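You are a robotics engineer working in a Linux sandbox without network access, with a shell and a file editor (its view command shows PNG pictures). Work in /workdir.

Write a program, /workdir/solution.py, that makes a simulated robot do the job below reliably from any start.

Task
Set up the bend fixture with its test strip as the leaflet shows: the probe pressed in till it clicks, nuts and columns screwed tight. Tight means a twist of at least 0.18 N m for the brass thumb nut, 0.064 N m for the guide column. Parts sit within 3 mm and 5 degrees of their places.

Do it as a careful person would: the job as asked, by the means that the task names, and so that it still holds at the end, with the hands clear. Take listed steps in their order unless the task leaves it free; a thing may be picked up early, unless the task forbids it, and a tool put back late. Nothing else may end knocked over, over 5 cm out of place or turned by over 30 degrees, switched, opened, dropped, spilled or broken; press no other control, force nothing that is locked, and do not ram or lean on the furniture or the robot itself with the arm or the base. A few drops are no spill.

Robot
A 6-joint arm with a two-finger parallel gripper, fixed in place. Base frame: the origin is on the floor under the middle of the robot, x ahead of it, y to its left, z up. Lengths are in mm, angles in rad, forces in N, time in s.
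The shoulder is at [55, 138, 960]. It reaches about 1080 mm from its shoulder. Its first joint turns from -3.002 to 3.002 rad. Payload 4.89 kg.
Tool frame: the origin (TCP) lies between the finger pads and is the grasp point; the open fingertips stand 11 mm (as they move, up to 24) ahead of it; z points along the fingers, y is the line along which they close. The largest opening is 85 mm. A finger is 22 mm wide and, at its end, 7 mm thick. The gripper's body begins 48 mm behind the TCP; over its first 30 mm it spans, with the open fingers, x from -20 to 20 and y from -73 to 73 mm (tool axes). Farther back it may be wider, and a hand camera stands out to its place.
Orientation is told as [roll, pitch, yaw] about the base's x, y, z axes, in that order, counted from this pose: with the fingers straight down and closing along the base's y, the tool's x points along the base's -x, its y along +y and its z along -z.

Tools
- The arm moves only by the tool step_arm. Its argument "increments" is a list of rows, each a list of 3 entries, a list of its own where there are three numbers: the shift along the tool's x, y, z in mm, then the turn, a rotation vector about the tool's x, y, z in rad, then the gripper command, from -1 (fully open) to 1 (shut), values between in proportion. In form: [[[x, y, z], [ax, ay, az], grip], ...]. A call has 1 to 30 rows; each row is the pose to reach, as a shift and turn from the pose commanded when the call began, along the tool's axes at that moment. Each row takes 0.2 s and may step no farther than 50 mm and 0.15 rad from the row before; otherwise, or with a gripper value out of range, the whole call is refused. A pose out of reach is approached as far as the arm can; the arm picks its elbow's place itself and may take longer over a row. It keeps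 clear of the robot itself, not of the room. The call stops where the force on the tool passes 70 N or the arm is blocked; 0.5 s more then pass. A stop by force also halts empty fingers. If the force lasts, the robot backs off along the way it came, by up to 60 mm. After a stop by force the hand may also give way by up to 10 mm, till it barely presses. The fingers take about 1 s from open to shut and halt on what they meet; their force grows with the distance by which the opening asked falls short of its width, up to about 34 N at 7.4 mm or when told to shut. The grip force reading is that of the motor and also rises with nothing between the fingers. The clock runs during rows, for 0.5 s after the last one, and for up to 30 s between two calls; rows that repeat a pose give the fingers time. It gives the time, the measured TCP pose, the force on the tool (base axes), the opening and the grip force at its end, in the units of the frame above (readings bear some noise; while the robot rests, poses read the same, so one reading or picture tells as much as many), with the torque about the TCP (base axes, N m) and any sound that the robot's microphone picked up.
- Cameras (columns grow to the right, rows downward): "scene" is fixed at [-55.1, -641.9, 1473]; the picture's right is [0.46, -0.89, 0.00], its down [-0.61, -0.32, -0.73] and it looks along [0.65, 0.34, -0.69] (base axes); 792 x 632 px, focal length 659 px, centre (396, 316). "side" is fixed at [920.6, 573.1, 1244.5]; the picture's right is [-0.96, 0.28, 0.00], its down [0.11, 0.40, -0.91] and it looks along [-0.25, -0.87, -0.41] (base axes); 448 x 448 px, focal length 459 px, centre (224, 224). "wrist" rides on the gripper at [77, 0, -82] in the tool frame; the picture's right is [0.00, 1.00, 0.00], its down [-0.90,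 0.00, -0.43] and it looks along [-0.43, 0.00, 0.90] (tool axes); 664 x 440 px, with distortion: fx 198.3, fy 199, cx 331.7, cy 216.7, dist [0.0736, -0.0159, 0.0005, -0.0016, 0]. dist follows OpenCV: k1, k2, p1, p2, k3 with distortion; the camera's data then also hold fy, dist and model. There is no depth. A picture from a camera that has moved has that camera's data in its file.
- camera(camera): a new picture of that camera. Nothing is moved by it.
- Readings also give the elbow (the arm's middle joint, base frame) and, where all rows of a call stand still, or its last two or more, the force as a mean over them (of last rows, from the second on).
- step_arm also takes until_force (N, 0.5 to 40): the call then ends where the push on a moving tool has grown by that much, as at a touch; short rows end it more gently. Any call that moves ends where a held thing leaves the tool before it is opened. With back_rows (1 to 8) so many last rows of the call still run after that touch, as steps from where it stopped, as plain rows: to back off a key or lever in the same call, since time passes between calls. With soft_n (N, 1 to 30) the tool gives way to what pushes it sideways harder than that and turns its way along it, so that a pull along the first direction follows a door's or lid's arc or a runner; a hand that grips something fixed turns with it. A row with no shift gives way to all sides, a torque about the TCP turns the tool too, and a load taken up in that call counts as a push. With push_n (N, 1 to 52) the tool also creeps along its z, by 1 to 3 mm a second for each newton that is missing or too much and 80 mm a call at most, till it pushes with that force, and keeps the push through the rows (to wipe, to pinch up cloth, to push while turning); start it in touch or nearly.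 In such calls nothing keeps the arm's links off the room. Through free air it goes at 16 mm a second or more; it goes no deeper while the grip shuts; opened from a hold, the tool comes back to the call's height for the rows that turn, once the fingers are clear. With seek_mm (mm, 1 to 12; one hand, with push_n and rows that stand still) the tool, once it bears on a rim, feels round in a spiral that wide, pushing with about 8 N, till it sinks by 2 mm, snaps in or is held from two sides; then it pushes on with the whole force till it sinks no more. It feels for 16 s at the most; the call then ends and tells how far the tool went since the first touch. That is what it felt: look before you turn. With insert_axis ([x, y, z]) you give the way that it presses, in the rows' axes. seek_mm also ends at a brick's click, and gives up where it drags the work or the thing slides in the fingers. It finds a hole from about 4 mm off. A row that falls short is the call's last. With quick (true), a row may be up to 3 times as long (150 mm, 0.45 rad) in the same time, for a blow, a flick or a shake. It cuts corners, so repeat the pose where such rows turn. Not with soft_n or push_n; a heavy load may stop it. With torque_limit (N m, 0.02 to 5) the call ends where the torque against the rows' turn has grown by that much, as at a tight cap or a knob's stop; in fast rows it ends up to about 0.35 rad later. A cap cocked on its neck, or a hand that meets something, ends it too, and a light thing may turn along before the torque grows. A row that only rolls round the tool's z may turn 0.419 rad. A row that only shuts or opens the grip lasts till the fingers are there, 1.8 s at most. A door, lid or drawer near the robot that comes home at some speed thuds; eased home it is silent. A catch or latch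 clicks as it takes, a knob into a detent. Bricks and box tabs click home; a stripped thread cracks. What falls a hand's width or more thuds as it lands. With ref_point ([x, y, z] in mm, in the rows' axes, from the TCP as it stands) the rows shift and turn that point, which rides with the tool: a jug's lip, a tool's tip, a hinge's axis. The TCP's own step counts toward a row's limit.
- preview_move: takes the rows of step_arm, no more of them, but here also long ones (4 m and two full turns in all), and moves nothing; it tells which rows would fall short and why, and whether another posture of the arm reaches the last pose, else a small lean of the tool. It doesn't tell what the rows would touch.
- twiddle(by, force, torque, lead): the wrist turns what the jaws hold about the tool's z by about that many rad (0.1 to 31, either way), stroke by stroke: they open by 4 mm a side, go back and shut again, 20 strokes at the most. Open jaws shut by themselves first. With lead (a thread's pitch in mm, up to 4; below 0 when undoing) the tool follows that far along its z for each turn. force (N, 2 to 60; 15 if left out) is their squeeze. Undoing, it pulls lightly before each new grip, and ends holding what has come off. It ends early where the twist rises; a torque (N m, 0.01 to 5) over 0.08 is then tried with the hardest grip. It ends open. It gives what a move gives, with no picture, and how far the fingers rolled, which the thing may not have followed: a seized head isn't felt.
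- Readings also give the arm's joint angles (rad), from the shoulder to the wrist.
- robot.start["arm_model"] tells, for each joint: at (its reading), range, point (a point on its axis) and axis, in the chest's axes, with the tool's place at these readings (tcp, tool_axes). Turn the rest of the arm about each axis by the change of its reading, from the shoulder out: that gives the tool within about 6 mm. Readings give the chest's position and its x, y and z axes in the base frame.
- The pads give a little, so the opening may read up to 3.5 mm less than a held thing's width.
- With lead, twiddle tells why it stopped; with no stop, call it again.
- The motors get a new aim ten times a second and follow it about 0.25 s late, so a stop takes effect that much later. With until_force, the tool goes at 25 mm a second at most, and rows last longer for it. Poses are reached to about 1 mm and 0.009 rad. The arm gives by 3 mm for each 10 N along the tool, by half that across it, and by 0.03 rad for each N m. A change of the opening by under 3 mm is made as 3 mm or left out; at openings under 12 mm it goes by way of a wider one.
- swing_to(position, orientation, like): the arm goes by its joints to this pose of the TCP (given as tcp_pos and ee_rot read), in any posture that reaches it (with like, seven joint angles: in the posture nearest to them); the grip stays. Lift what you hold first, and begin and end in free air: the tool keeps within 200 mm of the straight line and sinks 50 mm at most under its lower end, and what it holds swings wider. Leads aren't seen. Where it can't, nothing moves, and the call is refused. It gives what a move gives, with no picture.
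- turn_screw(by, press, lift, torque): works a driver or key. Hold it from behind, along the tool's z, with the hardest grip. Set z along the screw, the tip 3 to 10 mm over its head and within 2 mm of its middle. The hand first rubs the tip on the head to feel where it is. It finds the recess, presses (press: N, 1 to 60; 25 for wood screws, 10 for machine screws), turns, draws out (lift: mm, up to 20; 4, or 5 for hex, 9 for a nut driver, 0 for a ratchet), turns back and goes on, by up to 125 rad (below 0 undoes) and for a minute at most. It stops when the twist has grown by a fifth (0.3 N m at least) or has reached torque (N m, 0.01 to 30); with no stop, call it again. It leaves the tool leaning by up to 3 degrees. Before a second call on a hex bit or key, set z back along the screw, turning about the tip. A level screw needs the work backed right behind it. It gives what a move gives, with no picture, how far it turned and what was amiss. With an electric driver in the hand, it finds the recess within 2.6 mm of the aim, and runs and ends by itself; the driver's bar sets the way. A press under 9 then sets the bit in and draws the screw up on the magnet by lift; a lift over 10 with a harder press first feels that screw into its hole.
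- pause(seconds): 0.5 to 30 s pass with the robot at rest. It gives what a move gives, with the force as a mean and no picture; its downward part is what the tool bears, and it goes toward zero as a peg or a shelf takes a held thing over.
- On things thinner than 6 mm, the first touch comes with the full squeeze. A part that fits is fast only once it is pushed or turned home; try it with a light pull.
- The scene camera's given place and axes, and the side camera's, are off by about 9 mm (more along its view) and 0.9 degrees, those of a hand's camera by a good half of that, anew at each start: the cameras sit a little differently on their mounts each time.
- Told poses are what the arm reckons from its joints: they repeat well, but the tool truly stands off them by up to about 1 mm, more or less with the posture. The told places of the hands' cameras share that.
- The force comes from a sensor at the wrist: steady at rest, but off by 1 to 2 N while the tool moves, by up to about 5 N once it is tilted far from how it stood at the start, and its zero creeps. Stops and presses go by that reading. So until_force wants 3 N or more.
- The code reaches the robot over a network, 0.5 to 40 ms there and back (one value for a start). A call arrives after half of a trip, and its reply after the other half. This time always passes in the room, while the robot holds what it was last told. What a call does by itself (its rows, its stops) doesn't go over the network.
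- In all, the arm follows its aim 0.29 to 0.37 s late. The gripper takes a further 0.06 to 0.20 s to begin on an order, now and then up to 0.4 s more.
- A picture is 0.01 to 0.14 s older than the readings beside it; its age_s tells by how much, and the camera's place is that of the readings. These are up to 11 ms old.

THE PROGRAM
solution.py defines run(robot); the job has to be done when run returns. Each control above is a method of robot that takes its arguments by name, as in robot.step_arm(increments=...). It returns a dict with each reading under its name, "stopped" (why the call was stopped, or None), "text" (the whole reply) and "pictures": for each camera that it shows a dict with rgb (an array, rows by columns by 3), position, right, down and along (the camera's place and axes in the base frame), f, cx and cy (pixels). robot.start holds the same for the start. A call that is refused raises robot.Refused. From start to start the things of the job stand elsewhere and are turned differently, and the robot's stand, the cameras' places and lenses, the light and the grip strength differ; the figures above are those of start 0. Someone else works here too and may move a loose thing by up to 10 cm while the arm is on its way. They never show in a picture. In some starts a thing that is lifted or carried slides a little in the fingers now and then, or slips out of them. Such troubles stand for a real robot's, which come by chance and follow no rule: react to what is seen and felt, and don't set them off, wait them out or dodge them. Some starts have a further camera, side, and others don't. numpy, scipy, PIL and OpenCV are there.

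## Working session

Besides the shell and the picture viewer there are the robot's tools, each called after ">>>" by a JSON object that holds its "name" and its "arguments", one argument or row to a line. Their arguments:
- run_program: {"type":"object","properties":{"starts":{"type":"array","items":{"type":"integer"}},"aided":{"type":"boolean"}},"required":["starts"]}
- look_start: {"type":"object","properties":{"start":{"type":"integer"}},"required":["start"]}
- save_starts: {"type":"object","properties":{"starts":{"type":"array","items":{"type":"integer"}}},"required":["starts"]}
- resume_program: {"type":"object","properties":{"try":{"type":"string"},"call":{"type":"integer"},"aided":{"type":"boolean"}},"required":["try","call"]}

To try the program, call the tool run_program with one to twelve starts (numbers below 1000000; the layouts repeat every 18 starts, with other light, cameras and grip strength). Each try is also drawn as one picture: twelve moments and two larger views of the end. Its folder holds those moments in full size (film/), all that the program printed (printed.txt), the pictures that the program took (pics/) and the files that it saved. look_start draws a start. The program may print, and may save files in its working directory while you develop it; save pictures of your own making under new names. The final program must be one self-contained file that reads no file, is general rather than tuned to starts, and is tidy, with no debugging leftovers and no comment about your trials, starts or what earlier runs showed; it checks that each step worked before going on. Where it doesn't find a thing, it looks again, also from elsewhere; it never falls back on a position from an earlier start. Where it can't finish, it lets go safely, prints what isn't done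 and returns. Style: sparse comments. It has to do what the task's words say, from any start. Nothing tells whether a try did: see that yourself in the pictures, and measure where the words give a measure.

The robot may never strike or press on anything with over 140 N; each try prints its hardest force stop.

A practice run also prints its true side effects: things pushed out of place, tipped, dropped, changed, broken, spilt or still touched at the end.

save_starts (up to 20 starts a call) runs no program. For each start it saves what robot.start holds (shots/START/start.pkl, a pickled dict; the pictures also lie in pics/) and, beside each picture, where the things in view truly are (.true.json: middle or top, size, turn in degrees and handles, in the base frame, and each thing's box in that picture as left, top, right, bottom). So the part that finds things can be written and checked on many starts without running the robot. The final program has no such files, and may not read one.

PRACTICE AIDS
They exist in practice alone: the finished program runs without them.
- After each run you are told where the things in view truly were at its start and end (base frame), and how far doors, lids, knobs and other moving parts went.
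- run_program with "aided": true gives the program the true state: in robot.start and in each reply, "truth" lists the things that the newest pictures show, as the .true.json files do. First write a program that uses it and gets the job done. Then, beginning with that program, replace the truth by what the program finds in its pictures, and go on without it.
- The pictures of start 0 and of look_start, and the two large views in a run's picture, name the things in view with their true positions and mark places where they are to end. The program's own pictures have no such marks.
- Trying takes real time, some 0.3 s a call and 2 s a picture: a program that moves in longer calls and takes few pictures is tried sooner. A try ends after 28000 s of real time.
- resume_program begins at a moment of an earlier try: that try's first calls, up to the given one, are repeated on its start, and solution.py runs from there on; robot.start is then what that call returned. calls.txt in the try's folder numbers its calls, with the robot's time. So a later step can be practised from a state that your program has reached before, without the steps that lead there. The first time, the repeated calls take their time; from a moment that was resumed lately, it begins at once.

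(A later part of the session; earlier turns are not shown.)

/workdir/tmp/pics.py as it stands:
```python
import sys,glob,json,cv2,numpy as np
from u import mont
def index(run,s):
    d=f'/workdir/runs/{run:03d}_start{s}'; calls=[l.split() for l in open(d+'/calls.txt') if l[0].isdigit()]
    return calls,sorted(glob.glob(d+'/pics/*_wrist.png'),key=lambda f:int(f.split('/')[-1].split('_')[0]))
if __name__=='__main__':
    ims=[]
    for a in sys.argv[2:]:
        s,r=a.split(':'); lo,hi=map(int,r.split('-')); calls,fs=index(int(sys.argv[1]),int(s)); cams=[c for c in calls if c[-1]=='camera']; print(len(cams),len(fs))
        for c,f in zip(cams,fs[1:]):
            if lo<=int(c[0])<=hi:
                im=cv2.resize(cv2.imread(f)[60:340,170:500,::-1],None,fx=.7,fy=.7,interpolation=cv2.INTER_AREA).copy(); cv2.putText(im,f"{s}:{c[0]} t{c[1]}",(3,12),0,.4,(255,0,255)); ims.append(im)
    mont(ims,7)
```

```bash
cd /workdir; wc -l src/*; cat tmp/n2.py; cat tmp/n1.py; cat mk.sh
```

```text
  262 src/a_geom.py
  186 src/b_shapes.py
   33 src/c_hand.py
  249 src/d_view.py
  143 src/e_arm.py
  336 src/f_world.py
  175 src/g_plan.py
  447 src/h_job.py
   38 src/x0.py
    8 src/x1.py
   39 src/y_log.py
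 1916 total
from n1 import *
g,bed=pv(17,77); K=KINDS['head']; B=Bench(bed); sv=[g(n,0) for n in range(18,47,2)]; B.chart(sv); B.search(sv)
p=[p for p in B.parts if p.kind is K][0]; B.parts=[p]
def both(vs): print(B.review(p,vs),p.pose[2,:3],[round(end_support(K,T,vs,B.white,B.others(p)),2) for T in(p.pose,p.pose@K.reverse)])
both([g(537),g(539)]); both([g(n) for n in(537,539,541,543,545)])
vs=[g(n) for n in(562,564,566,568,570)]; c=tri([ray(dict(position=v.eye,right=v.pose[:3,0],down=v.pose[:3,1],along=v.pose[:3,2],f=198,cx=331,cy=216),170+u/.7,60+w/.7) for v,(u,w) in zip(vs,((160,63),(37,63),(67,88),(140,98),(96,40)))])
p.pose=best([(edge_support(K.shape,F,vs),F) for F in(fit(K.shape,shifted(R,c*(1,1,0)+bed[2,3]*Z),vs,(8,6,4,3,2,1)) for R in K.rests(Y,24))])[1]
both(vs[:2]); both(vs); p.pose=bed@pose((0,0,89.6))@FLIP; both([g(588),g(590)])
G=bed@pose((0,0,59.6)); vs=[g(588),g(590)]; S=fit(K.shape,G,vs,slack=FITTED); print('verify flipped head',B.score(K,S,vs,[]),K.miss(S,G))
g,bed=pv(17,79); K=KINDS['column']; B=Bench(bed); B.white=table_white([g(n,0) for n in range(18,47,2)],bed)
for ns in((519,521),(555,557)):
    vs=[g(n,24) for n in ns]; [B.register(v) for v in vs]; G=bed@pose((0,-49,9.8)); S=fit(K.shape,G,vs,slack=FITTED,others=B.others()); print('column',B.score(K,S,vs,B.others()),edge_support(K.shape,S,vs,B.others()),K.miss(S,G))
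from dev import *
import pics
def pv(run,s):
    calls,fs=pics.index(run,s); cams=[int(c[0]) for c in calls if c[-1]=='camera']; D=dict(zip(cams,fs[1:]))
    def get(n,mount=None,w=0):
        c=json.load(open(D[n][:-3]+'json')); c['rgb']=cv2.imread(D[n])[...,::-1]; return View(c,mount,w)
    vs=[get(n) for n in cams[:8]]
    _,bed=find_bed(vs[0],vs[0].tool[:3,3],250,[740])
    if bed[:2,1]@bed[:2,3]<0: bed=bed@turn(PI*Z)
    m,bed=calibrate(vs,bed,np.eye(4),(16,12,9,6,4,3,2,1.5,1,1))
    return (lambda n,w=50:get(n,m,w)),bed
if __name__=='__main__':
    g,bed=pv(17,77); K=KINDS['head']; vs=[g(n) for n in(588,590,592,594)]
    T=fit(K.shape,bed@pose((0,0,89.6))@FLIP,vs); print(inv(bed)@T); ims=[]
    def rect(v,T,o,a,b):
        G=grid((-30,-30),(30,30),.2); P=apply(T,o+G[...,:1]*a+G[...,1:2]*b); im=cv2.remap(v.rgb,v.project(P).astype(np.float32),None,cv2.INTER_CUBIC).clip(0,255).astype(np.uint8); im[::25,::25]=255,0,0; im[1::50,::50]=im[::50,1::50]=255,0,0; return im
    for v in vs: ims.append(rect(v,T,2*Z,X,Y))
    vs=[g(n) for n in(562,564,566,568,570)]; c=tri([ray(dict(position=v.eye,right=v.pose[:3,0],down=v.pose[:3,1],along=v.pose[:3,2],f=198,cx=331,cy=216),170+u/.7,60+w/.7) for v,(u,w) in zip(vs,((160,63),(37,63),(67,88),(140,98),(96,40)))])
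    T=best([(edge_support(K.shape,F,vs),F) for F in(fit(K.shape,shifted(R,c*(1,1,0)+bed[2,3]*Z),vs,(8,6,4,3,2,1)) for R in K.rests(Y,24))])[1]
    for v in(vs[0],vs[4],g(572),g(577)): ims.append(rect(v,T,20*Y+21.3*Z,X,Z))
    mont(ims,4)
#!/bin/bash
# dev build: ./mk.sh [extra script]; final build: ./mk.sh final
cd /workdir
if [ "$1" = final ]; then cat src/[a-w]_*.py | grep -v '#D$' > solution.py; else cat src/[a-w]_*.py src/y_log.py $1 > solution.py; fi
python3 -m py_compile solution.py
```

```bash
cd /workdir; cat src/a_geom.py src/b_shapes.py src/c_hand.py
```

```text
"""Sets up the three-point bend fixture in the order of its leaflet.

Poses are 4x4 matrices in the base frame, in mm. Things are located by fitting their
shapes to wrist pictures; grasps and paths are planned against the same shapes.
"""
import collections
import contextlib
import functools
import itertools

import cv2
import numpy as np
from scipy import ndimage
from scipy.spatial import ConvexHull, cKDTree
from scipy.spatial.transform import Rotation

X, Y, Z = np.eye(3)
PI = np.pi
RANDOM = np.random.default_rng(0)


class Trouble(Exception):
    """A step did not work out."""


# ---------------------------------------------------------------- geometry

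def unit(v):
    v = np.asarray(v, float)
    return v / (np.linalg.norm(v, axis=-1, keepdims=True) + 1e-12)


def dot(a, b):
    return (a * b).sum(-1)


def rot(vector):
    return cv2.Rodrigues(np.asarray(vector, float))[0]


def rotvec(R):
    return Rotation.from_matrix(R[:3, :3]).as_rotvec()


def pose(p=(0, 0, 0), R=None):
    T = np.eye(4)
    T[:3, 3] = p
    if R is not None:
        T[:3, :3] = R
    return T


def turn(vector):
    return pose(R=rot(vector))


def inv(T):
    return pose(-T[:3, 3] @ T[:3, :3], T[:3, :3].T)


def apply(T, P):
    return np.asarray(P, float) @ T[:3, :3].T + T[:3, 3]


def apply_each(poses, P):
    return P @ poses[:, :3, :3].transpose(0, 2, 1) + poses[:, None, :3, 3]


def shifted(T, by):
    return pose(by) @ T


def raised(T, by):
    return shifted(T, by * Z)


def turned(T, vector, about):
    return pose(about) @ turn(vector) @ pose(-np.asarray(about)) @ T


def jiggled(poses, centre, shift, angle):
    """The poses, each shifted and turned at random about this point of its own frame."""
    change = np.tile(np.eye(4), (len(poses), 1, 1))
    change[:, :3, :3] = Rotation.from_rotvec(RANDOM.normal(0, angle, (len(poses), 3))).as_matrix()
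    change[:, :3, 3] = RANDOM.normal(0, shift, (len(poses), 3))
    return poses @ pose(centre) @ change @ pose(-centre)


def swing(a, b):
    """The shortest rotation vector that takes direction a to b."""
    axis = np.cross(a, b)
    return unit(axis) * np.arctan2(np.linalg.norm(axis), np.dot(a, b))


def blend(A, B, t):
    return pose(A[:3, 3] + t * (B[:3, 3] - A[:3, 3]), A[:3, :3] @ rot(t * rotvec(inv(A) @ B)))


def apart(A, B):
    return np.linalg.norm(A[:3, 3] - B[:3, 3]), np.linalg.norm(rotvec(inv(A) @ B))


def heading(v):
    return np.arctan2(v[..., 1], v[..., 0])


def wrap(a):
    return (a + PI) % (2 * PI) - PI


def first(entry):
    return entry[0]


def best(scored):
    return max(scored, key=first)


def ring(n):
    a = np.arange(n) * 2 * PI / n
    return np.c_[np.cos(a), np.sin(a), np.zeros(n)]


def spins(n):
    return np.array([turn(2 * PI * i / n * Z) for i in range(n)])


def grid(lo, hi, step):
    x, y = np.meshgrid(np.arange(lo[0], hi[0], step), np.arange(lo[1], hi[1], step))
    return np.stack([x, y, 0 * x], -1).astype(float)


class Shape:
    """A union of convex solids, with its sharp edges and a coloured skin of points."""

    def __init__(self, step=3.0):
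        self.step = step
        self.planes, self.starts = np.zeros((0, 4)), []
        self.corners = np.zeros((0, 3))
        self.edges = np.zeros((0, 6))
        self.rounds = np.zeros((0, 6))
        self.skin = np.zeros((0, 7))
        self.holes = []

    def coarsen(self, step):
        self.step = step
        return self

    def spread(self, length):
        n = max(2, int(round(length / self.step)))
        return (np.arange(n)[:, None] + 0.5) / n

    def solid(self, corners):
        self.starts.append(len(self.planes))
        self.planes = np.vstack([self.planes, np.unique(ConvexHull(corners).equations.round(5), axis=0)])
        self.corners = np.vstack([self.corners, corners])
        self.centre = (self.corners.min(0) + self.corners.max(0)) / 2
        self.radius = np.linalg.norm(self.corners - self.centre, axis=1).max()

    def cover(self, points, normals, colour):
        normals = np.broadcast_to(normals, points.shape)
        self.skin = np.vstack([self.skin, np.c_[points, normals, np.full(len(points), colour)]])

    def line(self, a, b):
        a, b = np.array(a, float), np.array(b, float)
        points = a + self.spread(np.linalg.norm(b - a)) * (b - a)
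        self.edges = np.vstack([self.edges, np.c_[points, np.tile(unit(b - a), (len(points), 1))]])
        return self

    def circle(self, centre, r):
        u = ring(max(12, int(2 * PI * r / self.step)))
        self.edges = np.vstack([self.edges, np.c_[centre + r * u, np.cross(Z, u)]])
        return self

    def hole(self, centre, r):
        self.holes.append((np.array(centre, float), r))
        return self

    def box(self, lo, hi, colour=-1, edges=True, taper=0.0):
        lo, hi = np.minimum(lo, hi).astype(float), np.maximum(lo, hi).astype(float)
        corners = np.array(list(itertools.product(*zip(lo, hi))))
        corners[1::2, 0] += taper * np.array([1, 1, -1, -1])
        self.solid(corners)
        for i, j in itertools.combinations(range(8), 2):
            if edges and i ^ j in (1, 2, 4):
                self.line(corners[i], corners[j])
        grid = [a + self.spread(b - a)[:, 0] * (b - a) for a, b in zip(lo, hi)]
        for k, (end, sign) in itertools.product(range(3), ((lo, -1), (hi, 1))):
            face = np.array(list(itertools.product(*grid[:k], [end[k]], *grid[k + 1:])))
            self.cover(face, sign * np.eye(3)[k], colour)
        return self

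    def drum(self, r0, z0, z1, colour=-1, r1=None, at=(0, 0), edges=True, shows=1.0):
        """A cylinder or cone. A polished one mirrors the table at its sides and shows only part of its width."""
        r1 = r0 if r1 is None else r1
        foot = np.array([*at, 0.0])
        self.solid(np.vstack([foot + 1.01 * r * ring(16) + z * Z for r, z in ((r0, z0), (r1, z1))]))
        for r, z, sign in ((r0, z0, -1), (r1, z1, 1)):
            if edges:
                self.circle(foot + z * Z, r)
            for s in self.spread(r)[:, 0] * r:
                self.cover(foot + z * Z + s * ring(max(3, int(2 * PI * s / self.step))), sign * Z, colour)
        slope = (r1 - r0) / (z1 - z0)
        for z in z0 + self.spread(z1 - z0)[:, 0] * (z1 - z0):
            r = r0 + slope * (z - z0)
            u = ring(max(8, int(2 * PI * r / self.step)))
            self.cover(foot + z * Z + r * u, unit(u - slope * Z), colour)
            if edges:
                self.rounds = np.vstack([self.rounds, [[*at, z, shows * r, slope, side] for side in (-1, 1)]])
        return self

    def done(self):
        self.skin = self.skin[self.distance(self.skin[:, :3] + 0.5 * self.skin[:, 3:6]) > 0]
        # Where two solids join flush there is no edge: half of what surrounds it is material.
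        self.edges = self.edges[np.unique(self.edges[:, :3].round(2), axis=0, return_index=True)[1]]
        P, T = self.edges[:, :3], self.edges[:, 3:]
        a = unit(np.where(abs(T[:, 2:]) > 0.9, X, np.cross(T, Z)))
        around = ring(24) @ rot(0.13 * Z)
        filled = np.mean([self.distance(P + 1.5 * (i * a + j * np.cross(T, a))) < 0.1 for i, j, _ in around], 0)
        self.edges = self.edges[(abs(filled - 0.5) > 0.07) & (filled < 0.9)]
        for centre, r in self.holes:
            self.skin = self.skin[np.linalg.norm(self.skin[:, :3] - centre, axis=1) > r + 1]
            self.circle(centre, r)
        self.points = np.vstack([self.skin[:, :3], self.edges[:, :3], self.corners])
        return self

    def distance(self, P):
        """Signed distance of points from the surface; an underestimate off the corners."""
        d = P @ self.planes[:, :3].T + self.planes[:, 3]
        return np.maximum.reduceat(d, self.starts, axis=-1).min(-1)

    def hides(self, P, eye, grow=-0.25):
        """Whether the shape, grown by so much, lies between each point and the eye."""
        d0 = (P @ self.planes[:, :3].T + self.planes[:, 3] - grow).astype(np.float32)
        d1 = (self.planes[:, :3] @ eye + self.planes[:, 3] - grow).astype(np.float32)
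        closing = d0 - d1
        t = d0 / np.where(closing == 0, np.float32(1e-6), closing)
        enter = np.maximum.reduceat(np.where(closing >= 0, t, 0), self.starts, axis=1)
        leave = np.minimum.reduceat(np.where(closing < 0, t, 1), self.starts, axis=1)
        return (np.maximum(enter, 0) < np.minimum(leave, 1)).any(1)

    def top(self, P, up):
        """How far along up from each point the shape ends; zero where it is missed."""
        slope = self.planes[:, :3] @ up
        slope[abs(slope) < 1e-6] = 1e-6
        t = -(P @ self.planes[:, :3].T + self.planes[:, 3]) / slope
        enter = np.maximum.reduceat(np.where(slope < 0, t, -np.inf), self.starts, axis=-1)
        leave = np.minimum.reduceat(np.where(slope > 0, t, np.inf), self.starts, axis=-1)
        return np.where(leave > enter, leave, 0).max(-1)

    def contour(self, eye):
        """Points and tangents of the edges and outlines that show from the eye."""
        centre, (r, slope, side) = self.rounds[:, :3], self.rounds[:, 3:].T
        to = eye - centre
        c = (r + slope * to[:, 2]) / (np.hypot(to[:, 0], to[:, 1]) + 1e-9)
        a = np.arctan2(to[:, 1], to[:, 0]) + side * np.arccos(np.clip(c, -1, 1))
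        u = np.c_[np.cos(a), np.sin(a), 0 * a]
        outline = np.c_[centre + r[:, None] * u, unit(slope[:, None] * u + Z)][abs(c) < 1]
        E = np.vstack([self.edges, outline])
        E = E[~self.hides(E[:, :3], eye)]
        return E[:, :3], E[:, 3:]


# ---------------------------------------------------------------- the things of the job

TABLE, GREEN, BLUE, RED, ORANGE, BLACK, STEEL, BRASS, BRONZE, CHANGED = range(10)

# Hue in degrees, saturation and lightness, all relative to the colour of the table top.
COLOURS = [(TABLE, (0, 360), (0, 0.07), (0.35, 9)),
           (GREEN, (165, 222), (0.18, 9), (0.15, 9)), (BLUE, (225, 256), (0.48, 9), (0.15, 9)),
           (RED, (10, 41), (0.4, 9), (0.15, 9)), (ORANGE, (42, 63), (0.4, 9), (0.15, 9)),
           (BLACK, (0, 160), (0, 0.25), (0, 0.45)), (BLACK, (222, 290), (0.08, 0.52), (0, 0.9)),
           (STEEL, (226, 285), (0.07, 0.42), (0.28, 9)), (BRASS, (67, 115), (0.24, 9), (0.2, 9)),
           (BRONZE, (45, 72), (0.24, 9), (0.15, 9)), (BRASS, (67, 130), (0.08, 9), (1.1, 9)),
           (BRONZE, (40, 90), (0.08, 9), (1.1, 9))]

BED_TOP, BOARD_TOP, STUD_X, COLUMN_Y = 20.0, 6.0, 97.5, 49.0
STUD_HOLE, GROOVE, PITCH = 26.5, -25.3, 1.25
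HOLDERS = {"washer": (-65, -66, 14), "pin": (-65, -6, 10.5), "bush": (-7, -6, 7),
           "column": (62, 12, 9.3), "strip": (16, 78, 13.8)}


def bed_shape():
    bed = Shape(5).box((-125, -66, 0), (125, 66, BED_TOP), BLACK)
    for i in (-1, 1):
        bed.drum(4, BED_TOP, 46, at=(i * STUD_X, 0))
        for j in (-1, 1):
            bed.box((i * 32, j * 22.3, BED_TOP), (i * 112, j * 26.3, BED_TOP + 5))
    for y in (-COLUMN_Y, 0, COLUMN_Y):
        bed.hole((0, y, BED_TOP), 5.2)
    return bed.done()


def bed_face_shape():
    """The bed with only its most exact edges: the outline and the holes of its top."""
    face = bed_shape()
    x, y, z = abs(face.edges[:, :3]).T
    face.edges, face.rounds = face.edges[(z == BED_TOP) & ((x < 10) | (x > 120) | (y > 60))], face.rounds[:0]
    return face


def block_shape():
    block = Shape().box((-10.3, -20, 0), (40.5, 20, 10), STEEL).box((-40, -20, 0), (-10.3, 20, 23), STEEL)
    for x in (-40, -18.6):
        block.box((x, -20, 23), (x + 8.3, 20, 27.5)).box((x, -20, 27.5), (x + 8.3, 20, 30), STEEL, taper=2.1)
    for x, z in itertools.product((0, STUD_HOLE), (0, 10)):
        block.hole((x, 0, z), 5.2)
    return block.done()


def head_shape():
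    head = Shape(2.5)
    for side in (-1, 1):
        head.box((side * 11, -19, 0), (side * 17, 19, 12.6), edges=False)
    head.coarsen(4).box((-18, -66, 12.6), (18, 66, 30), BLUE)
    for (y, r), z in itertools.product(((-COLUMN_Y, 13), (0, 6.5), (COLUMN_Y, 13)), (12.6, 30)):
        head.hole((0, y, z), r)
    return head


def holders_shape(side):
    """The holders and the label of a kit board; side is the way along x that leads away from the bed."""
    holders = Shape(8).box((side * 45, -81, BOARD_TOP), (side * 71, -55, 22))
    holders.box((-39, -160, BOARD_TOP), (39, -143, BOARD_TOP + 0.2))
    holders.drum(10, BOARD_TOP, 20, at=(33, 113) if side > 0 else (62, 136))
    for name, r, top in (("washer", 6, 13.5), ("pin", 8, 20), ("bush", 15, 20), ("column", 8, 19)):
        x, y, _ = HOLDERS[name]
        holders.drum(r, BOARD_TOP, top, at=(side * x, y))
    if side < 0:
        x, y, z = HOLDERS["strip"]
        holders.box((-x - 45, y - 12, BOARD_TOP), (-x + 45, y + 12, z))
    return holders.done()


def leaflet_shape():
    leaflet = Shape(10).box((-210, 0, -4), (210, 297, 0))
    picture = [(83, 18, 0), (194, 18, 0), (194, 86, 0), (83, 86, 0)]
    leaflet.done()
    for i in range(4):
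        leaflet.line(picture[i - 1], picture[i])
    return leaflet


BED, BED_FACE, LEAFLET = bed_shape(), bed_face_shape(), leaflet_shape()
BOARD = Shape(8).box((-94, -164, 0), (94, 164, BOARD_TOP), GREEN).done()
UNCHARTED = Shape(200).box((200, -400, 0), (750, 500, 120)).box((-200, -400, 0), (-750, 500, 120))


class Kind:
    """A kind of part.

    ups: its axes that can point up when it lies about; the first `stable` may be used to set it down.
    same: the turns that leave it looking the same; its reverse leaves only its widest piece so.
    grips: closing axis, width, the patch that the pads may bear on (two corners) and an extra cost.
    """

    def __init__(self, name, shape, colour, ups, stable, same, grips):
        self.name, self.shape, self.colour, self.grips = name, shape.done(), colour, grips
        self.ups, self.stable, self.same = np.array(ups), stable, same
        self.round = len(same) > 4
        size = np.ptp(shape.corners, axis=0)
        turns = [turned(np.eye(4), vector, shape.centre) for vector in Rotation.create_group("O").as_rotvec()]
        turns = [T for T in turns if np.allclose(abs(T[:3, :3]) @ size, size, 0.35)]
        widest = shape.corners[shape.corners[:, 0] > 0.95 * shape.corners[:, 0].max(), 2]
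        self.reverse = turned(np.eye(4), PI * X * (len(same) > 1), (widest.min() + widest.max()) / 2 * Z)
        self.lookalikes = list({self.key(inv(T)): T for T in turns + [self.reverse]}.values())

    def key(self, T):
        """Equal for poses in its frame that its symmetry makes alike."""
        return min(tuple(S.flat) for S in (self.same @ T).round(2))

    def miss(self, A, B):
        """The distance and the angle between two of its poses."""
        turns = inv(A) @ B @ self.same
        cosines = turns[:, 2, 2] if self.round else (np.trace(turns, axis1=1, axis2=2) - 2) / 2
        return np.linalg.norm(apply(A - B, self.shape.centre)), np.arccos(cosines.max().clip(-1, 1))

    def rests(self, up, count):
        """Its poses on the plane z = 0 with this axis up, turned about its middle."""
        T = turn(PI * X if up[2] < 0 else swing(up, Z)) @ pose(-self.shape.centre)
        T = shifted(T, -apply(T, self.shape.corners)[:, 2].min() * Z)
        return spins(1 if self.round and up[2] else count) @ T


ROUND = spins(24)
FLIP = turn(PI * X)
# Thin ends get more points, since they alone tell which way a part lies.
KINDS = {kind.name: kind for kind in (
    Kind("head", head_shape(), BLUE, [Z, Y, X, -Z], 2, spins(2),
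         [(X, 36, (0, y - 12, 15), (0, y + 12, 30), abs(y) / 20) for y in (0, -16, 16, -32, 32)]
         + [(Z, 17.4, (-12, 30, 21.3), (12, 44, 21.3), 2)]),
    Kind("strip", Shape(4).box((-62, -19, 0), (62, 19, 4.7), BRASS), BRASS, [Z], 1,
         np.vstack([spins(2), spins(2) @ turned(np.eye(4), PI * X, 2.35 * Z)]),
         [(Y, 38, (x - 12, 0, 0), (x + 12, 0, 4.7), abs(x) / 20) for x in (0, -20, 20, -40, 40)]),
    Kind("pin", Shape(1.5).drum(4, 0, 9.5).coarsen(3).drum(6, 9.5, 55, RED), RED, [X, Z, -Z], 1, ROUND,
         [(Y, 12, (0, 0, lo), (0, 0, hi), cost) for lo, hi, cost in ((38, 55, 0), (15, 35, 1), (10, 22, 2))]),
    Kind("probe", Shape(1.2).drum(4, 0.5, 10).drum(1.4, 31.8, 43.3).coarsen(2.5).drum(9.9, 10, 31.8, ORANGE),
         ORANGE, [X, Z], 1, ROUND, [(Y, 19.7, (0, 0, 11), (0, 0, 31), 0)]),
    Kind("bush", Shape().drum(10.2, 0, 5, BRONZE, r1=11.7).drum(11.7, 5, 14, BRONZE).drum(15, 14, 26, BRONZE)
         .hole((0, 0, 26), 8.5).hole((0, 0, 0), 8.5),
         BRONZE, [Z, X, -Z], 2, ROUND, [(Y, 30, (0, 0, 15), (0, 0, 26), 0)]),
    Kind("nut", Shape().drum(8.7, 0, 9, BRASS).drum(13.4, 9, 21, BRASS).hole((0, 0, 21), 4.3).hole((0, 0, 0), 4.3),
         BRASS, [Z, X, -Z], 2, ROUND, [(Y, 26.8, (0, 0, 9), (0, 0, 21), 0)]),
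    Kind("pad", Shape().drum(5, 0, 10, BLACK).drum(13, 10, 22, BLACK).drum(13, 22, 25, BLACK, r1=9),
         BLACK, [Z, X, -Z], 2, ROUND, [(Y, 25.8, (0, 0, 10), (0, 0, 22), 0)]),
    Kind("block", block_shape(), STEEL, [Z, X, Y, -Y, -Z], 4, spins(1),
         [(Y, 40, (-33, 0, 8), (-11, 0, 26), 0), (Y, 40, (-38, 0, 17), (-12, 0, 29), 1),
          (Y, 40, (-12, 0, 0), (12, 0, 10), 1.5), (X, 29.7, (-25.1, -12, 12), (-25.1, 12, 27), 0.7)]),
    Kind("column", Shape(2).drum(4, 0, 10).coarsen(3).drum(7.9, 10, 104, STEEL).drum(7.9, 104, 107, STEEL, r1=6),
         STEEL, [X, Z, -Z], 1, ROUND, [(Y, 15.7, (0, 0, 84), (0, 0, 104), 0), (Y, 15.7, (0, 0, 50), (0, 0, 70), 1)]),
    Kind("roller", Shape().drum(9, -27, -22, STEEL, shows=0.85).drum(6, -22, 22, STEEL, shows=0.85)
         .drum(9, 22, 27, STEEL, shows=0.85), STEEL, [X, Z], 1, np.vstack([ROUND, ROUND @ FLIP]),
         [(Z, 54, (-5, -5, 0), (5, 5, 0), 0), (Y, 12, (0, 0, -8), (0, 0, 8), 1)]),
    Kind("washer", Shape(2.5).drum(9.8, 0, 2.6, STEEL).hole((0, 0, 2.6), 4.5).hole((0, 0, 0), 4.5), STEEL, [Z, X], 1,
         np.vstack([ROUND, ROUND @ turned(np.eye(4), PI * X, 1.3 * Z)]), [(Y, 19.2, (0, 0, 0), (0, 0, 2.6), 0)]),
)}


class Step:
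    def __init__(self, name, side, place, parent=None):
        self.name, self.side, self.place, self.parent = name, side, place, parent
        self.key = name, side


def pair(name, place):
    return [Step(name, 1, pose(place)), Step(name, -1, turn(PI * Z) @ pose(place))]


# The leaflet's steps. A place is given in the frame of the bed, or of the part that it names.
STEPS = [Step("probe", 0, pose((0, 0, 10))),
         *pair("block", (STUD_X - STUD_HOLE, 0, BED_TOP)),
         *pair("washer", (STUD_X, 0, 30)),
         *pair("nut", (STUD_X, 0, 32.6)),
         *(Step("roller", side, pose((GROOVE, 0, 29), rot(PI / 2 * X)), "block") for side in (1, -1)),
         *(Step("pin", side, pose((0, 0, 0.5)), "block") for side in (1, -1)),
         Step("strip", 0, pose((0, 0, 55))),
         *pair("column", (0, COLUMN_Y, 9.8)),
         Step("head", 0, pose((0, 0, 59.6))),
         *pair("bush", (0, COLUMN_Y, 75.6)),
         Step("pad", 0, pose((0, 0, 20)), "head")]
# The parts that a knock can move, and what bars the way to them later.
COVERS = {"roller": ("strip", 0), "pin": None, "strip": ("head", 0)}
# The least score of a part that is in its place. A steel washer on a steel block hardly shows.
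PLAIN = collections.defaultdict(lambda: 0.4, washer=0.1)
TORQUES = {"nut": 0.27, "column": 0.12}
# How far above its home a part is let go. The probe's fingers need room to slide down on it.
LET_GO = collections.defaultdict(float, washer=5.0, nut=7.4, column=4.8, probe=-5.0)


# ---------------------------------------------------------------- the hand

DOWN = np.diag([-1.0, 1, -1])
CAMERA = pose((77, 0, -82), rot(-0.4450 * Y) @ rot(PI / 2 * Z))
SIGHT = rot(-0.2 * Y) @ Z


def reach(width):
    """How far the fingertips stand ahead of the TCP at this opening."""
    return np.sqrt(57.5 ** 2 - (width / 2 - 5.7) ** 2) - 33.2


@functools.cache
def hand_shape(width):
    hand, half, tip = Shape(3.7), width / 2, reach(width)
    for s in (-1, 1):
        hand.step = 3.7
        hand.box((-11, s * half, tip), (11, s * (half + 7.5), tip - 38))
        hand.box((-8, s * (half + 7.5), tip - 5), (8, s * (half + 14), tip - 38))
        hand.step = 8
        hand.box((-19.5, s * (half + 1), tip - 38), (19.5, s * (half + 18), tip - 52))
        hand.box((-14, s * (half + 10), tip - 44), (14, s * (half + 32), tip - 64))
        hand.box((-20, s * 15, tip - 64), (20, s * (52 + 0.27 * width), -108))
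    hand.box((-20, -30, -48), (20, 30, -105))
    hand.step = 11
    hand.drum(40, -200, -102)
    hand.box((-57, -22, -85), (-33, 22, -125))
    hand.box((35, -8, -98), (70, 8, -130)).box((66, -22, -80), (100, 22, -116))
    ahead = hand.done().points[:, 2] > tip - 39
    hand.fingers, hand.body = hand.points[ahead], hand.points[~ahead]
    return hand
```

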